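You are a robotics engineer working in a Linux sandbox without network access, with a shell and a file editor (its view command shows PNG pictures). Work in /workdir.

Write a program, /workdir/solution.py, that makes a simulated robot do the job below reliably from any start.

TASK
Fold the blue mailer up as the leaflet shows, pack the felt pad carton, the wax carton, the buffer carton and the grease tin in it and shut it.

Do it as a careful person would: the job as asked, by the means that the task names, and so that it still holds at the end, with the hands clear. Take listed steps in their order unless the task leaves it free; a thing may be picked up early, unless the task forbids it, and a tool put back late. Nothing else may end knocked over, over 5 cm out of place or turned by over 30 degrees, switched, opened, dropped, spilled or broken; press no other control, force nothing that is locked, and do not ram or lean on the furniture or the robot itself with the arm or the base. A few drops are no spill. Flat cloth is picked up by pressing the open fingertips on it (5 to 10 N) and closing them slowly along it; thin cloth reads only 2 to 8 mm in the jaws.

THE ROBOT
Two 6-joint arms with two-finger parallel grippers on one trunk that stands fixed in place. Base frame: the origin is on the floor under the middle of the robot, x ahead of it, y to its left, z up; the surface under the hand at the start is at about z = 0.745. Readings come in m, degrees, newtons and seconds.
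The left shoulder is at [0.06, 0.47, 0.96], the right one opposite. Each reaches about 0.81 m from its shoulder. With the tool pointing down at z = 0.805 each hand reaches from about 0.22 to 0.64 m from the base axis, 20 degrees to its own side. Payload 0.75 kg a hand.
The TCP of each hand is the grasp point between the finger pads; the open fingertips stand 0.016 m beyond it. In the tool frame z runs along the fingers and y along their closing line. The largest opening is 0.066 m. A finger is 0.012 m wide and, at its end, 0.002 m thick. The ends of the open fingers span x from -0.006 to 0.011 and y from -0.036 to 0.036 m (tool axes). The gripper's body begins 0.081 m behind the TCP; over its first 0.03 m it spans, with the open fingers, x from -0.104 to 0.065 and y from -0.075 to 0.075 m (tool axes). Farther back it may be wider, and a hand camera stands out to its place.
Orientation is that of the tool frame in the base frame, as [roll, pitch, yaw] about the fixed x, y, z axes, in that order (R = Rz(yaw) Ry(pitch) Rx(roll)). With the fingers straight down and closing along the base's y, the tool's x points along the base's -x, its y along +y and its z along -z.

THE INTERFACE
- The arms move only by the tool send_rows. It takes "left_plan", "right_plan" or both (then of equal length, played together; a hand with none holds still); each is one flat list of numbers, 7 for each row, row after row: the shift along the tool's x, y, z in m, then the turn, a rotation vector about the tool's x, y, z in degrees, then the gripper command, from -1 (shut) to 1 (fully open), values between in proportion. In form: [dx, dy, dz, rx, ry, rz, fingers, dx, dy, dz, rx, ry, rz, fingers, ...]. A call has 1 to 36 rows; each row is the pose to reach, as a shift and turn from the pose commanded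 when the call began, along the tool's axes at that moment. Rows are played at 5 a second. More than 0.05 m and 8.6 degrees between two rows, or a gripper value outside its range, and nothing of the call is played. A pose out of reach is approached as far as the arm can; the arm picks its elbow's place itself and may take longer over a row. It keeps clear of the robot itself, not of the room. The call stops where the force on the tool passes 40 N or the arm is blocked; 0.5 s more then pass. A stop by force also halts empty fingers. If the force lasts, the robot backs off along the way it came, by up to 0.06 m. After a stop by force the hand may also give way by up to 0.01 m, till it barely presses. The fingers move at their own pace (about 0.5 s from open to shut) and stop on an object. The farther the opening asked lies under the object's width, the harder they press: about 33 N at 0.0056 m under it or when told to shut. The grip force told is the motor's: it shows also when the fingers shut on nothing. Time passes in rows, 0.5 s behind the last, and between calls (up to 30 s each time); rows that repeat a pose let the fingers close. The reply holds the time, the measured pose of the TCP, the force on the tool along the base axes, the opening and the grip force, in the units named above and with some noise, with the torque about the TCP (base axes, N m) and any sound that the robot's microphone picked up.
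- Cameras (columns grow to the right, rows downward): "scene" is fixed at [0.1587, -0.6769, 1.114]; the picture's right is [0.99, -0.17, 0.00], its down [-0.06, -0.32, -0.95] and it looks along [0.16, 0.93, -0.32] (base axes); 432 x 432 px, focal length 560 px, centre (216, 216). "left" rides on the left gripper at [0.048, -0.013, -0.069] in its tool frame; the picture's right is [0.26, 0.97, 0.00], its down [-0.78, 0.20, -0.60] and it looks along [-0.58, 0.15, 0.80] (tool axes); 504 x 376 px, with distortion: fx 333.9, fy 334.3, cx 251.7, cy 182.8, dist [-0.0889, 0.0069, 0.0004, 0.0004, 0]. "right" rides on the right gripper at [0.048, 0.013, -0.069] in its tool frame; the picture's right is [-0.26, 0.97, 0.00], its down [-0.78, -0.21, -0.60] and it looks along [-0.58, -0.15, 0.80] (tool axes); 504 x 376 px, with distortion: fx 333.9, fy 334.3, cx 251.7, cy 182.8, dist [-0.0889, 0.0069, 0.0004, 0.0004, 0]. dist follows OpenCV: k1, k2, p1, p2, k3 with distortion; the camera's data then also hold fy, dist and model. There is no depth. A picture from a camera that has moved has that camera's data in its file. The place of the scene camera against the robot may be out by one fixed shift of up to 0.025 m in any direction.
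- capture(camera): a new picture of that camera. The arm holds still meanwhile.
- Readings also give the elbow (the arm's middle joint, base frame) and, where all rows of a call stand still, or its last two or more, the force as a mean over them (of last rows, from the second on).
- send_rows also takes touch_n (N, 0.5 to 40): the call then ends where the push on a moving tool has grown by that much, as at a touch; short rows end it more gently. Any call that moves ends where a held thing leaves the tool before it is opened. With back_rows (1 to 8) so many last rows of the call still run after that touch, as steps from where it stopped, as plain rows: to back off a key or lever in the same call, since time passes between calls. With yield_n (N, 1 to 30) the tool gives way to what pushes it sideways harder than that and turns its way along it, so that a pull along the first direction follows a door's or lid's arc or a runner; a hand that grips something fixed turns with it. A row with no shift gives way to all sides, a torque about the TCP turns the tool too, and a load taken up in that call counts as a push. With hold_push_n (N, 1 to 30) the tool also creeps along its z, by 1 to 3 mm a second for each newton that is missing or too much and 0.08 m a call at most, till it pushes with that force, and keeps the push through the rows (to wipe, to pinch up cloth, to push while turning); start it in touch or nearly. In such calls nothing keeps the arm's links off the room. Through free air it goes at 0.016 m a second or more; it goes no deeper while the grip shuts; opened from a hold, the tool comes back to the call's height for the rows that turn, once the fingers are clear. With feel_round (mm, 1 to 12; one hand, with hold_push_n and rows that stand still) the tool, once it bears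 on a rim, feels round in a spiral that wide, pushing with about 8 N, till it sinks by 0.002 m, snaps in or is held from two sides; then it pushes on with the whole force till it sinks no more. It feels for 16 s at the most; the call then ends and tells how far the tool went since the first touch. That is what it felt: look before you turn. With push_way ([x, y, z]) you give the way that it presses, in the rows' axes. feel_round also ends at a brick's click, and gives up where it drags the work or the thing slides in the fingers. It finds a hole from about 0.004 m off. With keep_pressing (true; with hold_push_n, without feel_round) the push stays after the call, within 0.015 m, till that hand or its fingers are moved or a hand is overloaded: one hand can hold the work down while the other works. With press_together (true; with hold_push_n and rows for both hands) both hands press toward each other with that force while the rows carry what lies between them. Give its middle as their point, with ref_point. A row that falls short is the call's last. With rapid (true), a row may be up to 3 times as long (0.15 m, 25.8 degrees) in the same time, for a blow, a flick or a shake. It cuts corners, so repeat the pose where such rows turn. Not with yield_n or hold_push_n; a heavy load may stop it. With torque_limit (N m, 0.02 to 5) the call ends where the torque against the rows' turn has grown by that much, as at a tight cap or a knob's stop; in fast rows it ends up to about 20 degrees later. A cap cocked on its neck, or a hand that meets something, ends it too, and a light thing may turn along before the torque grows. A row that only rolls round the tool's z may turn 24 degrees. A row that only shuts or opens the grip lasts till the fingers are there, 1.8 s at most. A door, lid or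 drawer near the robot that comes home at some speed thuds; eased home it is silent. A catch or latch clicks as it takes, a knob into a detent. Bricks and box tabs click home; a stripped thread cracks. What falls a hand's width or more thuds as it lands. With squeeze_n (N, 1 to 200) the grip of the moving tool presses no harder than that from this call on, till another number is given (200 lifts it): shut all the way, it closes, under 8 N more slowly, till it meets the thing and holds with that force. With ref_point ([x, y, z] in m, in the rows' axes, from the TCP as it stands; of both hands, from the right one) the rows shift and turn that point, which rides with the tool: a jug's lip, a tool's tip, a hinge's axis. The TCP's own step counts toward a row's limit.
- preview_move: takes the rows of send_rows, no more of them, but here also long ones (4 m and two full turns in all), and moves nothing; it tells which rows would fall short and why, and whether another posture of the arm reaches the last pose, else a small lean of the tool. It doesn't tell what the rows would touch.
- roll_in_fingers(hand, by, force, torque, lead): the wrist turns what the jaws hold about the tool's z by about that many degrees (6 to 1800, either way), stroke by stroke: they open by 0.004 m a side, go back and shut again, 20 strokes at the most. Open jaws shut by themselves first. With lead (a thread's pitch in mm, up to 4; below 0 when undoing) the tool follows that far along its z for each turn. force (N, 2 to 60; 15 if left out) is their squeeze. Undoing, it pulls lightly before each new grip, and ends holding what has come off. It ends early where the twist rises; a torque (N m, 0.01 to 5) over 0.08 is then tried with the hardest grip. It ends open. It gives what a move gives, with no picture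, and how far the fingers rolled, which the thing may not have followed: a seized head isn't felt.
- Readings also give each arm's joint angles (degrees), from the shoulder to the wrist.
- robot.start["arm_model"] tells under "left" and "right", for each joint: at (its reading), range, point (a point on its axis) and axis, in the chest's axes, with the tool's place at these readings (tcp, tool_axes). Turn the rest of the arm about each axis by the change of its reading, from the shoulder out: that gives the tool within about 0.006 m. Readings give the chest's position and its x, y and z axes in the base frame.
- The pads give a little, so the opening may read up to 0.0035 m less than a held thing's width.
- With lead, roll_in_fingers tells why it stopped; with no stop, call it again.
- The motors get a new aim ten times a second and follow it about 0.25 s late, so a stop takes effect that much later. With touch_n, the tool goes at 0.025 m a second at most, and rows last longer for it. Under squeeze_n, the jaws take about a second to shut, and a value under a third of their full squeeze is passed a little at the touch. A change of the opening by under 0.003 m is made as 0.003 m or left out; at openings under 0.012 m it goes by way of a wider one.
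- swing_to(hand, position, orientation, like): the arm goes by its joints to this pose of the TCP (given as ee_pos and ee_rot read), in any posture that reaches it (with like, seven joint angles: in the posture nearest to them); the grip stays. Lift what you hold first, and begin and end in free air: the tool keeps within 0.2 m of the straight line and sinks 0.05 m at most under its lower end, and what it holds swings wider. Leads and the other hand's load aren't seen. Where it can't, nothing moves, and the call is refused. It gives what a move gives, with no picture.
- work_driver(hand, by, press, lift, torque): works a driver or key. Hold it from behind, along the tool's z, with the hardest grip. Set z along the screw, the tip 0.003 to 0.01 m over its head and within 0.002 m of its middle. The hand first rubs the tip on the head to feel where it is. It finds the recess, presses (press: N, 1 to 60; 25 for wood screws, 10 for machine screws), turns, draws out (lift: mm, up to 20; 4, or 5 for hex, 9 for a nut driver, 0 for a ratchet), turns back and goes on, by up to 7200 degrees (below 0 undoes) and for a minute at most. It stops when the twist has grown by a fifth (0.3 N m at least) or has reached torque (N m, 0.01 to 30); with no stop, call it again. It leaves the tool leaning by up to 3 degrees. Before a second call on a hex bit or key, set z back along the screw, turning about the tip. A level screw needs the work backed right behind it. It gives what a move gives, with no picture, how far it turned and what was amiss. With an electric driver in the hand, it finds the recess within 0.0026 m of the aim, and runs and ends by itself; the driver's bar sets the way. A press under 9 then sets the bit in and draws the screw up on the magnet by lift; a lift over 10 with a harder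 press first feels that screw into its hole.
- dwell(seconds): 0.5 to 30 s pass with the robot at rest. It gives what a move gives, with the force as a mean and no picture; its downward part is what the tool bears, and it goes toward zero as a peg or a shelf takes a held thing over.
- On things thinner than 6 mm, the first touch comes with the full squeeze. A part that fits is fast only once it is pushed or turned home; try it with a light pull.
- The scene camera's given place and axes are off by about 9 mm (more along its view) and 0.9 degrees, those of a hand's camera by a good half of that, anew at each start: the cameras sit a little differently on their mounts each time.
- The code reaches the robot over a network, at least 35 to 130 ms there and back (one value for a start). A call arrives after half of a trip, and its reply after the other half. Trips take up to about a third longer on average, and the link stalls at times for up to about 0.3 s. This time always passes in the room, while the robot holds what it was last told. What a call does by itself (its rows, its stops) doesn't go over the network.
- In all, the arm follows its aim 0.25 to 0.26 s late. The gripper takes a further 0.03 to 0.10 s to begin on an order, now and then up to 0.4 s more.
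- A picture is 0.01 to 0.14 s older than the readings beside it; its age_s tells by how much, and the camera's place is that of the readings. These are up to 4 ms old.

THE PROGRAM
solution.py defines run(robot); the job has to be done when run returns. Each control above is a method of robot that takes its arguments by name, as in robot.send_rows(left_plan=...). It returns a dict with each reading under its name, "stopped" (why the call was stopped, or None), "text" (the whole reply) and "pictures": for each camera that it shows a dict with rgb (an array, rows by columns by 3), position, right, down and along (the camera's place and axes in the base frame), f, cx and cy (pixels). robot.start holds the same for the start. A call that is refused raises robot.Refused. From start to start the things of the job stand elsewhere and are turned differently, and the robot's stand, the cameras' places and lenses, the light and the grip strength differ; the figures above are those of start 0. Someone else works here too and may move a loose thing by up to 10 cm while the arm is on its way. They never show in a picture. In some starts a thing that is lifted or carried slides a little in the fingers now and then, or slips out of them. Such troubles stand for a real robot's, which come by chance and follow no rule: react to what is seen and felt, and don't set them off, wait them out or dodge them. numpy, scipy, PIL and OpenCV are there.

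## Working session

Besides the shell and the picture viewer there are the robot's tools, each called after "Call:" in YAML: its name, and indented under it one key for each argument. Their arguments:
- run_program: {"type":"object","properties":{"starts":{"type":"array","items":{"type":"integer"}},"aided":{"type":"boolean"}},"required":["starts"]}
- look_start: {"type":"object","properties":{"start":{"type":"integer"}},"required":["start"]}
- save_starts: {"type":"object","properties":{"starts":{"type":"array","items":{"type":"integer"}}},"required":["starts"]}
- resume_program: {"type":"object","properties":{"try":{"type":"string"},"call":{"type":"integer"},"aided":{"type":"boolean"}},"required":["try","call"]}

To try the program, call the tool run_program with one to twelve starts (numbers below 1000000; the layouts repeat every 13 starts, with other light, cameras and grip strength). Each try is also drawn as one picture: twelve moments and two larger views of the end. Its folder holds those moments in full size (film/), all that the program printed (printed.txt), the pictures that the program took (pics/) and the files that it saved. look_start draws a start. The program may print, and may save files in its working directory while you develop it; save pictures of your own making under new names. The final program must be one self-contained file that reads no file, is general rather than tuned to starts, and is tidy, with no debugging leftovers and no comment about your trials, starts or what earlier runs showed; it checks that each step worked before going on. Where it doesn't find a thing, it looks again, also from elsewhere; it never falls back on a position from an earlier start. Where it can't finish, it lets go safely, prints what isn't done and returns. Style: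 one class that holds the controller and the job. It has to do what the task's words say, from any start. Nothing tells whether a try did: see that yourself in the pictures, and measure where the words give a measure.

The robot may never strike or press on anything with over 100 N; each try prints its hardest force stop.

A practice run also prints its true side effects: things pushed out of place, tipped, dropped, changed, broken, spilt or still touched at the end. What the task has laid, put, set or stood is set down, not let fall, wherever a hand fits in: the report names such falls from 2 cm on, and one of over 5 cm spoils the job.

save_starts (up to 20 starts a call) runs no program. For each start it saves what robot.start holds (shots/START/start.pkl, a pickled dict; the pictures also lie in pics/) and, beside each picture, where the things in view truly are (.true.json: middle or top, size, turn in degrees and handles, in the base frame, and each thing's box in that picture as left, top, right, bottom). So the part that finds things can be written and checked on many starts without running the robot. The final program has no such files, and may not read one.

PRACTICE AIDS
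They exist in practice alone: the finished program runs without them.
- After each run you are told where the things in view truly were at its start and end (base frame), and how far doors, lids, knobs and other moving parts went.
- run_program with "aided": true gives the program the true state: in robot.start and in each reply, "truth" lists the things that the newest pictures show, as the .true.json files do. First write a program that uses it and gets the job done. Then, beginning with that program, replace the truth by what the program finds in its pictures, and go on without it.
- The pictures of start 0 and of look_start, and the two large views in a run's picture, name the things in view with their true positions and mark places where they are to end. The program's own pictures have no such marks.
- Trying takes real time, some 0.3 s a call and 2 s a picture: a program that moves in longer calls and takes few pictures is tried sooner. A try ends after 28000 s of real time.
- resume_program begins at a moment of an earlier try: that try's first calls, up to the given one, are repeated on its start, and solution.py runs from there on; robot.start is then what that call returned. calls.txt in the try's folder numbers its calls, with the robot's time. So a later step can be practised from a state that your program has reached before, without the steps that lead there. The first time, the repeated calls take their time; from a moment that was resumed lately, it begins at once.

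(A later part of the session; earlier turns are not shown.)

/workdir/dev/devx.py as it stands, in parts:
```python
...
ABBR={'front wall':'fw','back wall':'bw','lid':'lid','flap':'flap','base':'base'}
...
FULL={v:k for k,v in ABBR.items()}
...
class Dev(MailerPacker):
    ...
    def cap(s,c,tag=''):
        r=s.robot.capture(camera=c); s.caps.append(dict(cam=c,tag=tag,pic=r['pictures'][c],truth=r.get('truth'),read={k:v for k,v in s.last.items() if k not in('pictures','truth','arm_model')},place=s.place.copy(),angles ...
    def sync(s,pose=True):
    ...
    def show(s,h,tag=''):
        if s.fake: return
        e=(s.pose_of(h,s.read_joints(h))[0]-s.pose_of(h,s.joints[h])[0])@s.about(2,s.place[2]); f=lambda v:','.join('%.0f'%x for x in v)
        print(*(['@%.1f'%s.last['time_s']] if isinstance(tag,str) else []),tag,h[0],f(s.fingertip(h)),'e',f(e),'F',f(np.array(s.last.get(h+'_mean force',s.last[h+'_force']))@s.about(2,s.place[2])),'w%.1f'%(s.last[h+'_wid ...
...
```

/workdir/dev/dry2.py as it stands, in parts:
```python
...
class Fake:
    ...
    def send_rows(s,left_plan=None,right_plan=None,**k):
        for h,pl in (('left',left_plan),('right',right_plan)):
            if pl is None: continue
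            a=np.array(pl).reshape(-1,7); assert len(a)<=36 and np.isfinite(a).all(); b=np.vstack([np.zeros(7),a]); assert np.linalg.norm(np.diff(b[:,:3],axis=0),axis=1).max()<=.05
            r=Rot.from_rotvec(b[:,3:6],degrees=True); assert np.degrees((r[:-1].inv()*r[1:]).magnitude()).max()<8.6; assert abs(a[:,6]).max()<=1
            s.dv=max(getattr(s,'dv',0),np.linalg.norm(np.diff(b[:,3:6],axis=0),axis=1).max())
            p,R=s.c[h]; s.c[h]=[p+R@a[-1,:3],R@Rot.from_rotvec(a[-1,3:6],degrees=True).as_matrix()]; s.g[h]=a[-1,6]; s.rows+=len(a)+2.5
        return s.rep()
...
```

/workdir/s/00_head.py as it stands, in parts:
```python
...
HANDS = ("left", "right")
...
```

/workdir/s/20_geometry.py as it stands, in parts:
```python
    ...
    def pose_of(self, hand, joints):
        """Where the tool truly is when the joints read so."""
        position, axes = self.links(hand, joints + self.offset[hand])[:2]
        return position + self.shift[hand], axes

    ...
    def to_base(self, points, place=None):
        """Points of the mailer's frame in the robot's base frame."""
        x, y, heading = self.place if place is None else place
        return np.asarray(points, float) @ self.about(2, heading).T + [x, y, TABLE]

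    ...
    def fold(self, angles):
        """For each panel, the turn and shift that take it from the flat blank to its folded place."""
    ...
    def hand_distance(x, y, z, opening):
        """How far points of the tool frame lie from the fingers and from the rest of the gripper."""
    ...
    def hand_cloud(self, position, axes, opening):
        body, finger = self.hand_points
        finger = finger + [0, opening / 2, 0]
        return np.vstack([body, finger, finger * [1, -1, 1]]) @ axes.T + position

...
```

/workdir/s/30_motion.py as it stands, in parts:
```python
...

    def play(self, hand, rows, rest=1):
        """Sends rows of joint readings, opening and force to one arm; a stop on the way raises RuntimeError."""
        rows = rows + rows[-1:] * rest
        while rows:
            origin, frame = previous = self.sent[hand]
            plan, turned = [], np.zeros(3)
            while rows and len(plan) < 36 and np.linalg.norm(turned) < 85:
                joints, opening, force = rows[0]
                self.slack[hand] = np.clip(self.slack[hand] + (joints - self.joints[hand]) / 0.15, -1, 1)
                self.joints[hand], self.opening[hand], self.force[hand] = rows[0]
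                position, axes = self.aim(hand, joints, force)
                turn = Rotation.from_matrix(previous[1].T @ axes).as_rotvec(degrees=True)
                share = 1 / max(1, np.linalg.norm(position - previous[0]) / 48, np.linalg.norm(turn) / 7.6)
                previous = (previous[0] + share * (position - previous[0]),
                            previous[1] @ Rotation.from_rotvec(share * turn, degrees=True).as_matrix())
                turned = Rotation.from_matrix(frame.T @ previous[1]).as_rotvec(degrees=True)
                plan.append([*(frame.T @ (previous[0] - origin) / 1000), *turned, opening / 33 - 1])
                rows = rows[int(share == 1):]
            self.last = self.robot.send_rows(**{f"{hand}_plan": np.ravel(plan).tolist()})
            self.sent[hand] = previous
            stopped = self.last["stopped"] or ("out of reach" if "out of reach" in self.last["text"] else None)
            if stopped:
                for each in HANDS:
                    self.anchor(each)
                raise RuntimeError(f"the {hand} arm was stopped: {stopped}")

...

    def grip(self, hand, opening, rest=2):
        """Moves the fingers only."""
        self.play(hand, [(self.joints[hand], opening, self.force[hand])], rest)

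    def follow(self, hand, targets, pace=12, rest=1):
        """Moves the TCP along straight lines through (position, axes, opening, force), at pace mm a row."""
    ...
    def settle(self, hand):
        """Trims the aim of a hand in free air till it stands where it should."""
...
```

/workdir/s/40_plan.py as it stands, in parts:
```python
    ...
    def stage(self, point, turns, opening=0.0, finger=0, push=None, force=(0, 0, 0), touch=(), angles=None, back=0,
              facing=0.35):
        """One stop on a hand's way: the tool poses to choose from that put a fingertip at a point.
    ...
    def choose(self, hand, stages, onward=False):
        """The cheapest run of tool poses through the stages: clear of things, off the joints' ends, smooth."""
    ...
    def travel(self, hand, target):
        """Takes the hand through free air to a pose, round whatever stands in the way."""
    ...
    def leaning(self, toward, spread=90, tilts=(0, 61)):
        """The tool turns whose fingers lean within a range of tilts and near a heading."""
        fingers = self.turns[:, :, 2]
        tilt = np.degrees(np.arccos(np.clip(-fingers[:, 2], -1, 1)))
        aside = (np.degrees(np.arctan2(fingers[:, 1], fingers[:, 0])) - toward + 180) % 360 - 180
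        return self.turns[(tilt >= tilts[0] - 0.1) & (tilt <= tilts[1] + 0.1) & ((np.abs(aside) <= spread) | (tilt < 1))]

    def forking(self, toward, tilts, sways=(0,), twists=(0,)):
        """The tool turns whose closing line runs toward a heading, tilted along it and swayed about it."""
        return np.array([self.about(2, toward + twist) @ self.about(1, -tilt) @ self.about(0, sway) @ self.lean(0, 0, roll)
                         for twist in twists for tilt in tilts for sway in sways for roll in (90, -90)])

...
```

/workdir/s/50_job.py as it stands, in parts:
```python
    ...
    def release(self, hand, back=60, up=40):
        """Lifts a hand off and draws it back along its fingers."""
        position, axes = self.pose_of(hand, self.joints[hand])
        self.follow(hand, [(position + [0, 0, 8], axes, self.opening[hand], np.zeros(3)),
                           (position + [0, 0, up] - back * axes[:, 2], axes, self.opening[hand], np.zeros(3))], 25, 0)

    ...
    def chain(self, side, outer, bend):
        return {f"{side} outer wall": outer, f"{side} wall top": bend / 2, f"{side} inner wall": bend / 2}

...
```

```bash
cd /workdir; cat s/50_job.py dev/devx.py dev/mk2.sh dev/dry2.py dev/e25.py dev/p.sh
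```

```text
    # ---- holding and folding ----

    def hold(self, hand, spots, turns, press=18, opening=OPEN / 2, angles=None):
        """Pins the blank to the table with one hand, at whichever of the spots suits it best."""
        points = np.repeat([[u, v, CARD] for u, v in spots], len(turns), 0)
        turns = np.tile(turns, (len(spots), 1, 1))
        way = self.choose(hand, [self.stage(points + [0, 0, up], turns, opening, [0, 0, -1.0], back=back, angles=angles)
                                 for up, back in ((30, 50), (8, 0), (0, 0))])
        self.travel(hand, way[0])
        self.follow(hand, way[1:2], pace=20, rest=1)
        self.follow(hand, [(*way[2][:3], np.array([0, 0, -press]))], pace=5, rest=2)

    def release(self, hand, back=60, up=40):
        """Lifts a hand off and draws it back along its fingers."""
        position, axes = self.pose_of(hand, self.joints[hand])
        self.follow(hand, [(position + [0, 0, 8], axes, self.opening[hand], np.zeros(3)),
                           (position + [0, 0, up] - back * axes[:, 2], axes, self.opening[hand], np.zeros(3))], 25, 0)

    def fold_ear(self, hand, side, end):
        """Sweeps an ear in, far past square, so that it stays near square when it springs back."""
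        name, sign = f"{side} {end} ear", SIDE[side]
        spot = (93.5 if end == "back" else -93.5, sign * 143)
        start = self.angles[name]
        turns = self.leaning(-90 * sign, 100, (15, 61))
        point, push = self.underside(name, *spot, {name: start - 25})
        stages = [self.stage(point, turns, push=push, back=back, facing=-0.3) for back in (45, 0)]
        for angle in np.linspace(start, 155, 11):
            point, push = self.underside(name, *spot, {name: angle})
            stages.append(self.stage(point, turns, push=push, force=push * max(angle, 0) / 50, touch=[name],
                                     angles={name: angle}, facing=np.interp(angle, [0, 120], [0, 0.35])))
        way = self.choose(hand, stages)
        self.travel(hand, way[0])
        self.follow(hand, way[1:])
        self.follow(hand, [(*stop[:3], np.zeros(3)) for stop in way[::-1]], pace=20, rest=0)
        self.angles[name] = 80

    def push_panel(self, hand, name, spot, start, end, turns, force=0.0, at=None):
        """Pushes a panel with the shut fingers from one angle to another, and comes back the same way."""
        stages = []
        for angle in np.linspace(start, end, int(abs(end - start) / 15) + 2):
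            point, push = self.underside(at or name, *spot, {name: angle})
            if not stages:
                stages.append(self.stage(point, turns, push=push, back=40, facing=0))
            stages.append(self.stage(point, turns, push=push, force=push * force * (angle - start) / (end - start),
                                     touch=[at or name], angles={name: max(angle, self.angles[name])}, facing=0.1))
        way = self.choose(hand, stages)
        self.travel(hand, way[0])
        self.follow(hand, way[1:])
        self.follow(hand, [(*stop[:3], np.zeros(3)) for stop in way[::-1]], pace=20, rest=0)

    def chain(self, side, outer, bend):
        return {f"{side} outer wall": outer, f"{side} wall top": bend / 2, f"{side} inner wall": bend / 2}

    def lift_chain(self, side, press=5):
        """Catches the inner wall's edge with a fingertip, and curls the side up."""
        hand, sign, name = side, SIDE[side], f"{side} inner wall"
        inward, toward = np.array([0, -sign, 0.0]), -90 * sign
        touch = list(self.chain(side, 0, 0))
        edge = np.array([0, sign * 239.2, 0])
        upright = self.forking(toward, [7])
        stages = [self.stage(edge - 4 * inward + [0, 0, z], upright, OPEN, -inward, inward, facing=-1) for z in (40, 6, -2)]
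        for lift in (0, 5, 10, 20, 30, 45, 60, 75, 90, 105, 120, 135):
            outer = np.interp(lift, [0, 45, 135], [0, 7, 42])
            angles = self.chain(side, outer, lift - outer)
            point, push = self.underside(name, 0, sign * np.interp(lift, [30, 75], [238, 222]), angles)
            turns = self.forking(toward, [np.interp(lift, [30, 135], [7, 45])], (0,) if lift < 45 else range(-20, 21, 10))
            force = np.interp(lift, [0, 30, 60], [press, press, 0]) * inward + push * np.interp(lift, [0, 5, 135], [0, 1.5, 3])
            stages.append(self.stage(point, turns, OPEN, -inward, inward, force, touch, angles, facing=-1))
        way = self.choose(hand, stages)
        self.travel(hand, way[0])
        self.follow(hand, way[1:2], rest=0)
        self.follow(hand, [(*way[2][:3], np.array([0, 0, -2.0]))], pace=4)
        lift = self.pose_of(hand, self.read_joints(hand))[0][2] - way[2][0][2] - 2
        way = [(stop[0] + [0, 0, lift], *stop[1:]) for stop in way[3:]]
        self.follow(hand, [(*way[0][:3], way[0][3] + [0, 0, -1])], pace=3, rest=2)
        self.follow(hand, way[1:])
        self.follow(hand, [(*stop[:3], np.zeros(3)) for stop in way[:4:-1]], pace=20, rest=0)
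        self.nudge(hand, -25 * inward + [0, 0, 50], pace=20, rest=0)
        self.angles.update(self.chain(side, 25, 35))

    def roll_chain(self, side):
        """Stands the outer wall up with one finger while the other rolls the inner wall down, then pinches both."""
        hand, sign, name = side, SIDE[side], f"{side} inner wall"
        inward, toward = np.array([0, -sign, 0.0]), -90 * sign
        touch = [*self.chain(side, 0, 0), f"{side} front ear", f"{side} back ear"]
        stages = []
        for outer, bend, opening in ((0, 8, 0), (2, 22, 0), (6, 36, 0), (13, 46, 0), (22, 54, 10), (33, 62, 30),
                                     (45, 70, 50), (56, 80, OPEN), (72, 84, OPEN), (90, 90, OPEN)):
            angles = self.chain(side, outer, bend)
            point, push = self.underside(name, 0, sign * np.interp(bend, [8, 50], [238, 218]), angles)
            turns = self.forking(toward, [45], range(-30, 31, 10))
            if not stages:
                stages.append(self.stage(point - 15 * inward, turns, 0, inward, back=30))
            stages.append(self.stage(point, turns, opening, inward, None,
                                     push * bend / 40 + inward * max(outer - 56, 0) / 10, touch, angles))
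        for bend in (105, 120, 135, 150, 165, 180):
            angles = self.chain(side, 90, bend)
            inner = self.underside(name, 0, sign * 216, angles)[0]
            outer = self.underside(f"{side} outer wall", 0, sign * 124, angles)[0]
            tilt = np.degrees(np.arctan2((inner - outer)[2], (inner - outer) @ inward)) if bend < 180 else 0
            stages.append(self.stage(outer, self.forking(toward, [tilt], range(-30, 31, 10)),
                                     min(np.linalg.norm(inner - outer) - 2, OPEN), -inward, touch=touch, angles=angles))
        way = self.choose(hand, stages)
        self.travel(hand, way[0])
        self.follow(hand, way[1:], rest=3)


import pickle,time,sys,copy,base64,zlib
KEEP=('offset','shift','bias','slack','force','opening','sent','joints','place','angles','obstacles')
ABBR={'front wall':'fw','back wall':'bw','lid':'lid','flap':'flap','base':'base'}
for sd in HANDS:
    for k,v in {'back ear':'be','front ear':'fe','wing':'w','outer wall':'ow','wall top':'wt','inner wall':'iw'}.items(): ABBR[sd+' '+k]=sd[0]+v
FULL={v:k for k,v in ABBR.items()}
def tname(n): return 'base' if n=='blue mailer' else n[12:].replace('lid wing','wing').replace('tuck ','') if n.startswith('blue mailer') else None
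CEN={'base':(0,0),'back wall':(94.1,0),'front wall':(-93.9,0),'lid':(186.5,0),'flap':(275.5,0)}
for sd,sg in SIDE.items():
    for k,v in {'back ear':(92.6,127.6),'front ear':(-92.6,127.6),'wing':(187,116.3),'outer wall':(0,135.9),'wall top':(0,171.7),'inner wall':(0,207.1)}.items(): CEN[sd+' '+k]=(v[0],sg*v[1])
class Dev(MailerPacker):
    def __init__(s,robot):
        super().__init__(robot); s.caps=[]; s.seen={}; s.fake=type(robot).__name__=='Fake'; np.set_printoptions(suppress=True,linewidth=200)
        s.states={}; s.trace=False
        if STATE: s.__dict__.update(pickle.loads(zlib.decompress(base64.b64decode(STATE)))); s.keep()
        if STATE and s.fake:
            robot.c={h:[s.sent[h][0]/1000,s.sent[h][1]] for h in HANDS}; robot.g={h:s.opening[h]/33-1 for h in HANDS}; s.last=robot.rep()
    def keep(s): s.states[s.last['time_s']]=copy.deepcopy({k:getattr(s,k) for k in KEEP if hasattr(s,k)})
    def play(s,*a,**k):
        try: super().play(*a,**k)
        finally: s.keep()
    def follow(s,h,targets,pace=12,rest=1):
        if not s.trace or len(targets)<3: return super().follow(h,targets,pace,rest)
        for i in range(0,len(targets),s.trace):
            super().follow(h,targets[i:i+s.trace],pace,rest if i+s.trace>=len(targets) else 0); s.show(h,min(i+s.trace,len(targets)))
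    def cal4(s):
        s.offset={'left':np.array([0.68,0.65,-0.65,-3.04,1.9,-1.74]),'right':np.array([2.5,1.68,-1.55,-7.36,0.78,-2.97])}; s.shift['left']=np.array([3.4,-3.3,0])
    def at(s,x,y,hd,**A): s.place=np.array([x,y,hd],float); s.angles.update({FULL[k]:v for k,v in A.items()})
    def rehome(s,dz=8):
        for h in HANDS:
            p,R=s.pose_of(h,s.read_joints(h)); q=s.joints_for(h,p+[0,0,dz],R); p,R=s.aim(h,q,np.zeros(3))
            s.opening[h]=min(66,s.last[h+'_width']*1000)
            s.last=s.robot.swing_to(hand=h,position=(p/1000).tolist(),orientation=Rotation.from_matrix(R).as_euler('xyz',degrees=True).tolist(),like=np.insert(q,2,0).tolist()); s.sent[h]=(p,R); s.joints[h]=q
    def cap(s,c,tag=''):
        r=s.robot.capture(camera=c); s.caps.append(dict(cam=c,tag=tag,pic=r['pictures'][c],truth=r.get('truth'),read={k:v for k,v in s.last.items() if k not in('pictures','truth','arm_model')},place=s.place.copy(),angles=dict(s.angles))); s.last={**s.last,'truth':r.get('truth')}; s.keep(); return r
    def sync(s,pose=True):
        T={tname(t['name']):t for t in s.last.get('truth') or []}; T={k:t for k,t in T.items() if k in PANELS}
        for k,t in T.items():
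            if 'now' in t: s.angles[k]=t['now']
        def known(k): return k=='base' or (k in T and known(PANELS[k][0]))
        F=s.fold(s.angles); K=[k for k in T if known(k) and (k=='base' or T[k]['centre'][2]<.80)]
        if len(K)<3 or not pose: return
        A=np.array([F[k][0]@[*CEN[k],1.5]+F[k][1] for k in K])[:,:2]; B=np.array([T[k]['centre'][:2] for k in K])*1000; a=A-A.mean(0); b=B-B.mean(0)
        hd=np.degrees(np.arctan2((a[:,0]*b[:,1]-a[:,1]*b[:,0]).sum(),(a*b).sum())); s.place=np.array([*(B.mean(0)-s.about(2,hd)[:2,:2]@A.mean(0)),hd])
    def ang(s):
        o=''
        for t in s.last.get('truth') or []:
            k=tname(t['name'])
            if k=='base' and s.seen.get('M')!=(t['centre'],t['yaw'],t['tilt']): s.seen['M']=(t['centre'],t['yaw'],t['tilt']); o+=' M%d,%d,%g'%(t['centre'][0]*1000,t['centre'][1]*1000,t['yaw']+90)+(' t%g'%t['tilt'] if t['tilt'] else '')
            if k in ABBR and 'now' in t and abs(t['now']-s.seen.get(k,0))>1: s.seen[k]=t['now']; o+=' %s=%.0f'%(ABBR[k],t['now'])
        return o
    def show(s,h,tag=''):
        if s.fake: return
        e=(s.pose_of(h,s.read_joints(h))[0]-s.pose_of(h,s.joints[h])[0])@s.about(2,s.place[2]); f=lambda v:','.join('%.0f'%x for x in v)
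        print(*(['@%.1f'%s.last['time_s']] if isinstance(tag,str) else []),tag,h[0],f(s.fingertip(h)),'e',f(e),'F',f(np.array(s.last.get(h+'_mean force',s.last[h+'_force']))@s.about(2,s.place[2])),'w%.1f'%(s.last[h+'_width']*1000),s.ang(),*[l for l in s.last['text'].split('\n') if 'sound' in l.lower() or 'click' in l or 'heard' in l])
    def note(s,hand,way,gaps,cost):
        if not s.fake: return
        def d(R):
            R=s.about(2,-s.place[2])@R; az=np.degrees(np.arctan2(R[1,2],R[0,2])); t=np.degrees(np.arccos(min(1,-R[2,2]))); M=s.lean(az,t,0).T@R
            return '%.0f/%.0f/%.0f'%(az,t,-np.degrees(np.arctan2(M[1,0],M[0,0])))
        print(sys._getframe(2).f_code.co_name,hand[0],'cost %.0f'%cost,'gap',*['%.0f'%min(g,40) for g in gaps],'|',*[d(way[i][1]) for i in sorted({0,len(way)//3,2*len(way)//3,len(way)-1})])
def run(robot):
    s=Dev(robot)
    try: exp(s)
    except RuntimeError as e:
        print('ERR',e); s.cap('scene'); print(s.ang())
        if s.fake: raise
    finally: pickle.dump(s.states,open('states.pkl','wb')); pickle.dump(s.caps,open('caps.pkl','wb')); pickle.dump([({}, {k:v for k,v in s.last.items() if k!='pictures'})],open('log.pkl','wb'))
#!/bin/bash
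# mk2.sh experiment.py [RUN [CALL]] -> solution.py (dev build, with the controller state of that moment inlined), then dry run
cd /workdir; cat s/[0-8]*.py dev/devx.py "$1" > solution.py
python3 - $2 $3 <<'P' >> solution.py
import sys,glob,pickle,base64,zlib,os
st=''
if len(sys.argv)>1:
    d=glob.glob(f'/workdir/runs/{int(sys.argv[1]):03d}_*')[0]; L=[l.split() for l in open(d+'/calls.txt') if l.split()[0].isdigit()]
    c=sys.argv[2] if len(sys.argv)>2 else L[-1][0]; t=[float(l[1]) for l in L if l[0]==c][0]
    if os.path.exists(d+'/states.pkl'):
        S=pickle.load(open(d+'/states.pkl','rb')); k=max(x for x in S if x<=t+.06); st=base64.b64encode(zlib.compress(pickle.dumps(S[k]))).decode(); print('state at',k,'for',os.path.basename(d),'call',c,'time',t,file=sys.stderr)
print(f'STATE={st!r}')
P
python3 dev/dry2.py ${START:-4} $2
import sys,pickle,runpy,os,glob,time; sys.path.insert(0,'/workdir/dev')
from kin import *
class Fake:
    class Refused(Exception): pass
    def __init__(s,n):
        s.start=pickle.load(open(f'/workdir/shots/{n}/start.pkl','rb'))
        if len(sys.argv)>2: s.start.update(pickle.load(open(glob.glob(f'/workdir/runs/{int(sys.argv[2]):03d}_*/log.pkl')[0],'rb'))[-1][1])
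        s.start['truth']=None; s.s=dict(s.start); s.c={h:[np.array(s.s[h+'_ee_pos']),RPY(s.s[h+'_ee_rot'])] for h in SH}; s.g={h:s.s[h+'_width']/.033-1 for h in SH}; s.rows=0
    def rep(s):
        for h in SH: s.s[h+'_ee_pos']=list(s.c[h][0]); s.s[h+'_ee_rot']=list(toRPY(s.c[h][1])); s.s[h+'_width']=(s.g[h]+1)*.033
        return dict(s.s,stopped=None,text='')
    def swing_to(s,hand,position,orientation,like=None): s.c[hand]=[np.array(position),RPY(orientation)]; return s.rep()
    def send_rows(s,left_plan=None,right_plan=None,**k):
        for h,pl in (('left',left_plan),('right',right_plan)):
            if pl is None: continue
            a=np.array(pl).reshape(-1,7); assert len(a)<=36 and np.isfinite(a).all(); b=np.vstack([np.zeros(7),a]); assert np.linalg.norm(np.diff(b[:,:3],axis=0),axis=1).max()<=.05
            r=Rot.from_rotvec(b[:,3:6],degrees=True); assert np.degrees((r[:-1].inv()*r[1:]).magnitude()).max()<8.6; assert abs(a[:,6]).max()<=1
            s.dv=max(getattr(s,'dv',0),np.linalg.norm(np.diff(b[:,3:6],axis=0),axis=1).max())
            p,R=s.c[h]; s.c[h]=[p+R@a[-1,:3],R@Rot.from_rotvec(a[-1,3:6],degrees=True).as_matrix()]; s.g[h]=a[-1,6]; s.rows+=len(a)+2.5
        return s.rep()
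    def capture(s,camera): return {'pictures':s.start['pictures'],'text':'','stopped':None}
    def dwell(s,seconds): return s.rep()
if __name__=='__main__':
    os.chdir('/tmp'); t=time.time(); f=Fake(int(sys.argv[1])); runpy.run_path('/workdir/solution.py')['run'](f)
    print('dry ok: robot %.0f s, cpu %.1f s, max rotvec step %.1f'%(f.rows/5,time.time()-t,getattr(f,'dv',0)))
def exp(s):
    s.cap('scene'); s.sync(); h='right'; side=h; sign=-1; inward=np.array([0,1.,0]); name='right inner wall'
    touch=[*s.chain(side,0,0),'right front ear','right back ear']
    def st(tilt,w,z,v=-106,F=(0,0,0),sw=range(-30,31,10)): return s.stage(np.array([0,v,z]),s.forking(90,[tilt],sw),w,-inward,touch=touch,force=F)
    def sh(t): s.show(h,t+' f%.0f'%s.last['right_finger_force'])
    way=s.choose(h,[st(*a) for a in ((38,60,22),(30,51,22),(22,40,22),(15,30,22),(8,20,22),(3,12,22),(0,6,22))],True)
    s.follow(h,way,rest=3); sh('pinch')
    s.grip(h,0); sh('shut')
    s.follow(h,s.choose(h,[st(0,0,22,-104,(0,0,-20))],True),rest=3); sh('down')
    s.follow(h,s.choose(h,[st(-12,0,22,-104,(0,0,-20))],True),rest=3); sh('roll')
    s.grip(h,14); sh('open')
    s.follow(h,s.choose(h,[st(0,14,48,-108)],True),rest=1); s.grip(h,0); sh('high')
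    s.follow(h,s.choose(h,[st(0,0,48,-101,(0,0,-25))],True),rest=3); sh('down')
    s.follow(h,s.choose(h,[st(-12,0,48,-101,(0,0,-25))],True),rest=3); sh('roll')
    s.cap('right'); s.grip(h,30); sh('open'); s.cap('right'); s.release(h,80,20); s.cap('scene'); s.cap('left'); s.show(h,'end')
#!/bin/bash
# print head of the newest run's printed.txt (the part the tool cuts off)
f=$(ls -d /workdir/runs/* | tail -1)/printed.txt; head -c $(( $(stat -c %s $f) > 1900 ? $(stat -c %s $f) - 1900 : 0 )) $f | cut -c1-170
```

```bash
cd /workdir; cat > dev/e25.py <<'E'
def exp(s):
    s.cap('scene'); s.sync(); h='right'; side=h; sign=-1; inward=np.array([0,1.,0]); name='right inner wall'
    touch=[*s.chain(side,0,0),'right front ear','right back ear']
    def st(tilt,w,z,v=-106,F=(0,0,0),sw=range(-30,31,10)): return s.stage(np.array([0,v,z]),s.forking(90,[tilt],sw),w,-inward,touch=touch,force=F)
    def sh(t): s.show(h,t+' f%.0f'%s.last['right_finger_force'])
    way=s.choose(h,[st(*a) for a in ((38,60,22),(30,51,22),(22,40,22),(15,30,22),(8,20,22),(3,12,22),(0,6,22))],True)
    s.follow(h,way,rest=3); sh('pinch')
    s.grip(h,0); sh('shut')
    s.follow(h,s.choose(h,[st(0,0,22,-104,(0,0,-20))],True),rest=3); sh('down')
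    s.cap('right'); s.cap('scene')
    s.grip(h,14); sh('open')
    s.follow(h,s.choose(h,[st(0,14,48,-108)],True),rest=1); s.grip(h,0); sh('high')
    s.follow(h,s.choose(h,[st(0,0,48,-101,(0,0,-25))],True),rest=3); sh('down')
    s.cap('right'); s.grip(h,30); sh('open'); s.cap('right'); s.release(h,80,20); s.cap('scene'); s.cap('left'); s.show(h,'end')
E
dev/mk2.sh dev/e25.py 47 205; cat dev/sheet.py; ls start0/pics; grep -c . runs/047*/calls.txt
```

```text
exp r cost 94 gap 12 6 6 6 6 7 7 | 59/42/114 46/29/130 21/21/158 -0/20/180
exp r cost 14 gap 7 | -0/20/180
exp r cost 3 gap 25 | -0/30/180
exp r cost 4 gap 25 | -0/30/180
dry ok: robot 14 s, cpu 0.2 s, max rotvec step 6.2
import sys,pickle,cv2,numpy as np,glob
def sheet(run,sel=None,cols=3,scale=1.0,gamma=1.0,out='/tmp/a.png'):
    d=glob.glob(f'/workdir/runs/{int(run):03d}_*')[0]
    C=pickle.load(open(d+'/caps.pkl','rb'))
    idx=list(range(len(C))) if sel is None else sel
    ims=[]
    for i in idx:
        c=C[i]; im=c['pic']['rgb'][:,:,::-1]
        if c['cam']!='scene' and c['pic']['down'][2]>0: im=im[::-1,::-1]
        if c['cam']=='scene': im=cv2.resize(np.ascontiguousarray(im),(376,376),interpolation=cv2.INTER_AREA); im=np.pad(im,((0,0),(64,64),(0,0)))
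        im=(255*(im/255.)**gamma).astype(np.uint8); im=cv2.resize(im,None,fx=scale,fy=scale,interpolation=cv2.INTER_CUBIC if scale>1 else cv2.INTER_AREA)
        cv2.putText(im,f"{i} {c['cam'][0]} {c['tag']}",(3,14),0,0.5,(0,255,255),1); ims.append(im)
    while len(ims)%cols: ims.append(np.zeros_like(ims[0]))
    cv2.imwrite(out,np.vstack([np.hstack(ims[r:r+cols]) for r in range(0,len(ims),cols)]))
if __name__=='__main__':
    a=sys.argv
    sel=None if len(a)<3 or a[2]=='all' else list(eval(a[2]))
    sheet(a[1],sel,int(a[3]) if len(a)>3 else 3,float(a[4]) if len(a)>4 else 1,float(a[5]) if len(a)>5 else 1)
000_left.json
000_left.png
000_right.json
000_right.png
000_scene.json
000_scene.png
210state at 368.4 for 047_start4 call 205 time 368.4
```

View /workdir/start0/pics/000_scene.png

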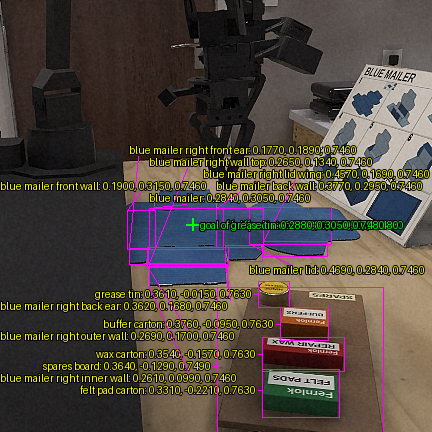

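Call:
resume_program:
  try: "047_start4"
  call: 205
  aided: true

```text
start 4: the program ran to its end; ended at 384 s after 16 calls; force stops 0; side effects: spares box is still touched; picture: runs/050_start4/film.png
truly, at the start (base frame, m): blue mailer middle [0.386, 0.152, 0.746], turned -84.0 degrees; felt pad carton middle [0.424, -0.345, 0.763], turned -169.0 degrees; blue mailer inside top [0.389, 0.152, 0.748], turned -84.0 degrees; wax carton middle [0.411, -0.278, 0.763], turned -169.0 degrees; buffer carton middle [0.398, -0.213, 0.763], turned -169.0 degrees; grease tin middle [0.343, -0.153, 0.763], turned -169.0 degrees; blue mailer front wall middle [0.292, 0.143, 0.746], turned to 0.0 degrees (shut 90.0, open 0.0); blue mailer right front ear middle [0.306, 0.016, 0.746], turned to -0.0 degrees (shut 90.0, open 0.0); blue mailer right outer wall middle [0.399, 0.017, 0.746], turned to 0.0 degrees (shut 90.0, open 0.0); blue mailer right wall top middle [0.402, -0.019, 0.746], turned to 0.0 degrees (shut 90.0, open 0.0); blue mailer back wall middle [0.479, 0.161, 0.746], turned to -0.0 degrees (shut 90.0, open 0.0); spares board middle [0.405, -0.249, 0.749], turned -169.0 degrees; blue mailer right back ear middle [0.49, 0.034, 0.746], turned to 0.0 degrees (shut 90.0, open 0.0); blue mailer left front ear middle [0.281, 0.27, 0.746], turned to -0.0 degrees (shut 90.0, open 0.0); blue mailer right inner wall middle [0.406, -0.054, 0.746], turned to 0.0 degrees (shut 90.0, open 0.0); blue mailer left outer wall middle [0.372, 0.287, 0.746], turned to 0.0 degrees (shut 90.0, open 0.0)
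truly, at the end (base frame, m): blue mailer middle [0.397, 0.156, 0.746], turned -82.0 degrees; felt pad carton middle [0.424, -0.345, 0.763], turned -169.0 degrees; blue mailer inside top [0.401, 0.156, 0.748], turned -82.0 degrees; wax carton middle [0.411, -0.279, 0.763], turned -169.0 degrees; buffer carton middle [0.398, -0.214, 0.763], turned -169.0 degrees; grease tin middle [0.344, -0.153, 0.763], turned -169.0 degrees; blue mailer left front ear middle [0.342, 0.253, 0.781], turned to 80.4 degrees (shut 90.0, open 0.0); blue mailer front wall middle [0.331, 0.146, 0.778], turned to 81.3 degrees (shut 90.0, open 0.0); blue mailer left back ear middle [0.42, 0.266, 0.781], turned to 77.3 degrees (shut 90.0, open 0.0); blue mailer left outer wall middle [0.377, 0.29, 0.747], turned to 0.3 degrees (shut 90.0, open 0.0); blue mailer right inner wall middle [0.414, 0.041, 0.818], turned to 71.5 degrees (shut 90.0, open 0.0); blue mailer back wall middle [0.462, 0.165, 0.779], turned to 82.2 degrees (shut 90.0, open 0.0); blue mailer right wall top middle [0.418, 0.013, 0.801], turned to 31.3 degrees (shut 90.0, open 0.0); blue mailer right lid wing middle [0.491, 0.052, 0.871], turned to 1.1 degrees (shut 90.0, open 0.0); blue mailer right front ear middle [0.373, 0.047, 0.781], turned to 82.5 degrees (shut 90.0, open 0.0); blue mailer right outer wall middle [0.415, 0.033, 0.772], turned to 51.5 degrees (shut 90.0, open 0.0)
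truly, parts that move: blue mailer front wall turns from 90 (shut) to 0 (open) degrees: 0 at the start, 0 to 82.2 on the way, 81.3 at the end; blue mailer right front ear turns from 90 (shut) to 0 (open) degrees: -0 at the start, -0 to 92.4 on the way, 82.5 at the end; blue mailer right outer wall turns from 90 (shut) to 0 (open) degrees: 0 at the start, 0 to 90.7 on the way, 51.5 at the end; blue mailer right wall top turns from 90 (shut) to 0 (open) degrees: 0 at the start, 0 to 58.8 on the way, 31.3 at the end; blue mailer back wall turns from 90 (shut) to 0 (open) degrees: -0 at the start, -0 to 83.5 on the way, 82.2 at the end; blue mailer right back ear turns from 90 (shut) to 0 (open) degrees: 0 at the start, 0 to 92.4 on the way, 89.9 at the end; blue mailer left front ear turns from 90 (shut) to 0 (open) degrees: -0 at the start, -0 to 80.4 on the way, 80.4 at the end; blue mailer right inner wall turns from 90 (shut) to 0 (open) degrees: 0 at the start, 0 to 124.1 on the way, 71.5 at the end
@372.7 pinch f26 r -0,-97,27 e -0,5,5 F -8,-10,1 w13.5  M396,156,8 riw=124 row=90 rwt=47 rfe=90 rbe=90 lfe=80 fw=81 bw=81 rw=1
@373.9 shut f19 r 0,-98,27 e -0,4,5 F -2,-2,5 w11.2  rwt=51
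@375.3 down f30 r -0,-99,26 e -0,4,4 F 12,15,15 w7.9  riw=122 rwt=57
@376.7 open f3 r -15,-103,3 e -14,0,-19 F 7,11,7 w15.1  fw=82 bw=82
@379.4 high f22 r -9,-101,32 e -9,-0,-16 F 0,1,-9 w8.1  M397,156,9
@381.0 down f22 r -10,-100,31 e -9,-0,-16 F 9,12,8 w8.3  M397,156,8 riw=121 rwt=59
@382.4 open f1 r -17,-108,17 e -16,-7,-31 F 3,4,4 w30.4  rwt=55
@384.2 end r -30,-101,138 e -2,-0,-5 F 1,0,-4 w30.2  lbe=77 riw=72 rwt=31 rfe=82 row=52
```

```bash
cd /workdir; python3 dev/sheet.py 50 "(1,2,3,4,5,6)" 3 1 0.7
```

```text
(no output)
```

View /tmp/a.png

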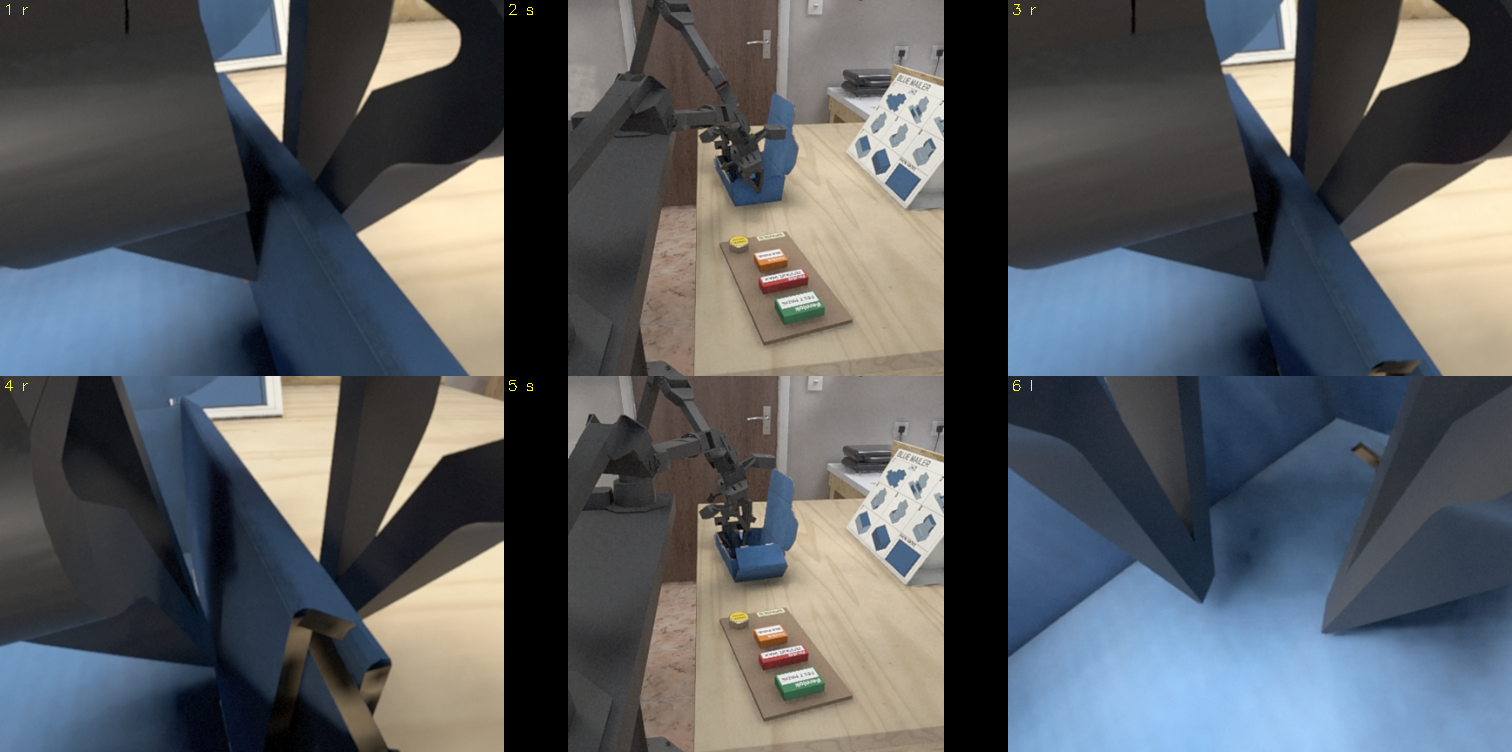

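```bash
cd /workdir; for r in 045 046 047 048 049; do echo == $r; cut -c1-150 runs/${r}_*/printed.txt | grep -E "riw|rwt|row" | tail -32; done
```

```text
== 045
2 r -1,-204,12 e -1,0,-5 F 6,-1,-4 w66.0  M396,156,9 riw=2 rwt=2 row=3
4 r -0,-194,45 e -0,1,-3 F -0,-6,-4 w66.0  riw=13 rwt=14 row=7
6 r -2,-162,83 e -2,4,-3 F 12,9,-2 w65.9  rwt=8 riw=-2
8 r -7,-125,102 e -7,6,-4 F 13,10,-2 w65.9  row=0
== 046
2 r -3,-204,7 e -3,0,-7 F -1,-6,-6 w66.0  M396,156,8 lfe=80 fw=81 row=2 lbe=77 bw=84 rbe=80 rfe=82
4 r -1,-197,35 e -1,-0,-4 F 1,-5,-3 w66.0  riw=13 rwt=13
6 r -1,-168,69 e -1,0,-3 F 11,7,-1 w66.0  riw=47 rwt=19 row=1
8 r -6,-134,89 e -6,4,-5 F 12,8,-2 w65.9  rw=1 rwt=3
6 r 1,-169,72 e 1,-1,1 F -11,-9,0 w65.9  riw=20
== 047
1 r -0,-239,9 e -0,-0,1 F -7,-4,3 w0.0  M396,156,8 riw=20 lfe=80 fw=81 lbe=77 rwt=3 bw=84 rbe=80
2 r -1,-230,24 e -1,-2,-2 F -0,-2,-6 w0.0  riw=22 rwt=6 rfe=82
3 r 0,-217,40 e 0,-4,-2 F -2,-2,-5 w0.0  riw=36 rwt=11
4 r 0,-200,55 e 0,-3,-2 F -1,-2,-5 w0.0  riw=44 rwt=15 row=6
5 r 0,-187,65 e 0,-3,-3 F 1,-2,-5 w9.3  riw=49 rwt=18 row=14
6 r 1,-171,76 e 1,-1,1 F -8,-6,2 w30.1  row=30
7 r -1,-152,76 e -1,-0,1 F -9,-8,3 w49.9  row=46 rw=1
8 r -2,-133,69 e -2,-0,0 F -9,-7,3 w65.9  rwt=19 riw=59 row=57 rbe=82
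9 r -2,-106,60 e -2,-0,-4 F 9,5,-2 w66.0  riw=72 row=70 rfe=85 rbe=85
10 r -3,-80,50 e -3,-0,1 F -0,-4,6 w66.0  row=91 rfe=92 rbe=92 fw=80 bw=80
11 r 0,-81,45 e -0,0,3 F -8,-6,6 w59.5  M396,157,9 rwt=18 riw=85 rfe=90 rbe=90
12 r 2,-83,40 e 2,-0,3 F -7,-6,4 w50.7  M397,157,9 riw=100
13 r 2,-87,35 e 2,-1,3 F -8,-10,4 w38.2  riw=118
ERR the right arm was stopped: stopped in row 1 (right hand): the held thing left the tool; the commanded pose is now the measured one
 rwt=20
== 048
 M397,157,9 riw=116 rwt=16 row=88 rfe=89 rbe=89 lfe=80 fw=80 bw=80 rw=1
== 049
@375.6 p r 2,-90,33 e 2,1,6 F -8,-8,-2 w30.4  M397,157,9 riw=126 row=90 rwt=19 rbe=90 rfe=90 lfe=80 fw=80 lbe=77 bw=80
2.3 @377.0 p r 2,-92,34 e 2,2,10 F -10,-12,-2 w23.3  M397,157,9 t1 riw=124 rwt=31
9.7 @378.7 p r 3,-94,33 e 3,2,12 F -7,-9,-1 w18.6  M398,157,9 t1 rwt=39
12.2 @379.9 p r 3,-96,32 e 3,2,11 F -12,-15,-2 w15.0  M398,157,9 riw=123 rwt=45 fw=81 bw=81
13.2 @381.0 p r 3,-98,32 e 3,2,12 F -10,-13,-1 w11.9  rwt=50
14.1 @382.7 p r 4,-99,30 e 3,2,10 F 10,11,-4 w9.5  M398,157,9 rwt=55
14.4 @384.4 p r 3,-100,30 e 3,3,10 F 13,16,-4 w8.1  riw=122 rwt=58
23.9 @386.4 open r 3,-98,32 e 3,5,12 F 12,14,-4 w30.2  riw=114 rwt=45 rw=1
@388.0 end r -27,-102,126 e 0,2,11 F 11,14,-1 w30.1  riw=73 rwt=29 rfe=82 row=52
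```

```bash
cd /workdir; python3 - <<'E'
import re
p='s/30_motion.py'; t=open(p).read()
t=t.replace("def play(self, hand, rows, rest=1):","def play(self, hand, rows, rest=1, **how):")
t=t.replace('self.robot.send_rows(**{f"{hand}_plan": np.ravel(plan).tolist()})','self.robot.send_rows(**{f"{hand}_plan": np.ravel(plan).tolist()}, **how)')
t=t.replace("def grip(self, hand, opening, rest=2):","def grip(self, hand, opening, rest=2, squeeze=200):")
t=t.replace("self.play(hand, [(self.joints[hand], opening, self.force[hand])], rest)","self.play(hand, [(self.joints[hand], opening, self.force[hand])], rest, squeeze_n=squeeze)")
open(p,'w').write(t)
E
cat > dev/e26.py <<'E'
def exp(s):
    s.cap('scene'); s.sync(); h='right'; side=h; sign=-1; inward=np.array([0,1.,0]); name='right inner wall'
    touch=[*s.chain(side,0,0),'right front ear','right back ear']
    def st(tilt,w,z,u,v=-106,F=(0,0,0),sw=range(-30,31,10)): return s.stage(np.array([u,v,z]),s.forking(90,[tilt],sw),w,-inward,touch=touch,force=F)
    def sh(t,h=h): s.show(h,t+' f%.0f'%s.last['right_finger_force'])
    way=s.choose(h,[st(*a) for a in ((38,60,22,-2),(30,51,22,-4),(22,40,24,-6),(15,30,26,-8),(8,20,28,-10),(3,12,30,-12),(0,6,30,-12))],True)
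    s.follow(h,way,rest=3); sh('pinch')
    s.grip(h,0,squeeze=12); sh('shut')
    s.angles.update({'right outer wall':90,'right wall top':55,'right inner wall':122})
    s.release('left',40,70); sh('rel','left')
    T=s.leaning(-90,70,(30,61)); down=np.array([0,0,-1.])
    pts=np.repeat([[u,-99,70] for u in (15,25,35)],len(T),0); T=np.tile(T,(3,1,1))
    way=s.choose('left',[s.stage(pts+[0,0,z],T,0,push=down,back=b,touch=touch,facing=0) for z,b in ((25,30),(6,0),(0,0))])
    s.travel('left',way[0]); s.follow('left',way[1:2]); s.settle('left'); sh('over','left'); s.cap('left'); s.cap('right')
    for F in (5,10,15,20,25,30):
        s.follow('left',[(way[2][0]-[0,0,2],*way[2][1:3],np.array([0,0,-F]))],pace=3,rest=2); sh('F%d'%F,'left')
    s.cap('left'); s.cap('right'); s.cap('scene')
    s.release('left'); s.grip(h,30); sh('open'); s.cap('right'); s.release(h,80,20); s.cap('scene'); s.show(h,'end')
E
dev/mk2.sh dev/e26.py 47 205
```

```text
exp r cost 61 gap 12 10 11 13 14 16 16 | 59/42/114 46/29/130 21/21/158 -0/20/180
exp l cost 76 gap 2 -5 -5 | -81/61/96 -81/61/111 -81/61/126
dry ok: robot 26 s, cpu 1.7 s, max rotvec step 7.3state at 368.4 for 047_start4 call 205 time 368.4
```

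```bash
cd /workdir; python3 - <<'E'
p='dev/devx.py'; t=open(p).read()
t=t.replace("    def note(s,hand,way,gaps,cost):","""    def choose(s,hand,stages,onward=False):
        s.stg=stages; return super().choose(hand,stages,onward)
    def worst(s,hand,stop,stage):
        other=HANDS[hand=='left']; C={**s.obstacles,other:s.hand_cloud(*s.pose_of(other,s.joints[other]),s.opening[other])}
        for n,(R,t) in s.fold({**s.angles,**(stage['angles'] or {})}).items():
            p=s.panel_points[n]@R.T+t; C[ABBR[n]]=s.to_base(p[p[:,2]>6])
        o=[]
        for n,p in C.items():
            if len(p):
                l=(p-stop[0])@stop[1]; f,b=s.hand_distance(*l.T,stop[2]); o+=[(b.min(),n+':b%s'%np.round(l[b.argmin()]).astype(int))]+([] if FULL.get(n,n) in stage['touch'] else [(f.min()+5,n+':f')])
        return ' '.join('%s %.0f'%(n,g) for g,n in sorted(o)[:2])
    def note(s,hand,way,gaps,cost):""")
t=t.replace("print(sys._getframe(2).f_code.co_name,hand[0]","print(sys._getframe(3).f_code.co_name,hand[0]")
t=t.replace("sorted({0,len(way)//3,2*len(way)//3,len(way)-1})])","sorted({0,len(way)//3,2*len(way)//3,len(way)-1})],*([s.worst(hand,way[np.argmin(gaps)],s.stg[np.argmin(gaps)])] if min(gaps)<10 else []))")
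open(p,'w').write(t)
E
dev/mk2.sh dev/e26.py 47 205
```

```text
exp r cost 61 gap 12 10 11 13 14 16 16 | 59/42/114 46/29/130 21/21/158 -0/20/180 rw:b[-123   12  -86] 11 fw:b[ 53   1 -40] 24
exp l cost 76 gap 2 -5 -5 | -81/61/96 -81/61/111 -81/61/126 lid:b[ 62  20 -70] -3 right:b[-34   9 -85] 1
dry ok: robot 26 s, cpu 1.7 s, max rotvec step 7.3state at 368.4 for 047_start4 call 205 time 368.4
```

```bash
cd /workdir; sed -i 's/((38,60,22,-2),(30,51,22,-4),(22,40,24,-6),(15,30,26,-8),(8,20,28,-10),(3,12,30,-12),(0,6,30,-12))/((38,60,22,-6),(30,51,22,-12),(22,40,24,-16),(15,30,26,-18),(8,20,28,-18),(3,12,30,-18),(0,6,30,-18))/; s/for u in (15,25,35)/for u in (0,12,24)/; s/sw=range(-30,31,10)/sw=(-40,-30,30,40)/' dev/e26.py; dev/mk2.sh dev/e26.py 47 205
```

```text
exp r cost 19602 gap 19 10 3 8 6 5 5 | 36/53/-51 24/45/-32 14/31/-16 -0/30/0 fw:f 4 rfe:b[  0   2 -34] 30
ERR the right arm cannot follow its way
state at 368.4 for 047_start4 call 205 time 368.4
Traceback (most recent call last):
  File "/workdir/dev/dry2.py", line 24, in <module>
    os.chdir('/tmp'); t=time.time(); f=Fake(int(sys.argv[1])); runpy.run_path('/workdir/solution.py')['run'](f)
                                                               ~~~~~~~~~~~~~~~~~~~~~~~~~~~~~~~~~~~~~~~~~~~~~^^^
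  File "/workdir/solution.py", line 609, in run
    try: exp(s)
         ~~~^^^
  File "/workdir/solution.py", line 620, in exp
    s.follow(h,way,rest=3); sh('pinch')
    ~~~~~~~~^^^^^^^^^^^^^^
  File "/workdir/solution.py", line 557, in follow
    if not s.trace or len(targets)<3: return super().follow(h,targets,pace,rest)
                                             ~~~~~~~~~~~~~~^^^^^^^^^^^^^^^^^^^^^
  File "/workdir/solution.py", line 301, in follow
    raise RuntimeError(f"the {hand} arm cannot follow its way")
RuntimeError: the right arm cannot follow its way
```

```bash
cd /workdir; sed -i 's/sw=(-40,-30,30,40)/sw=range(-30,31,10)/' dev/e26.py; dev/mk2.sh dev/e26.py 47 205
```

```text
exp r cost 43 gap 14 15 19 17 16 16 16 | 59/42/114 46/29/130 21/21/158 -0/20/180
exp l cost 65 gap 6 -2 -3 | -79/51/79 -90/50/90 -90/50/90 lid:b[ 64 -27 -72] -1 right:b[-33  12 -88] 0
dry ok: robot 27 s, cpu 1.3 s, max rotvec step 7.6state at 368.4 for 047_start4 call 205 time 368.4
```

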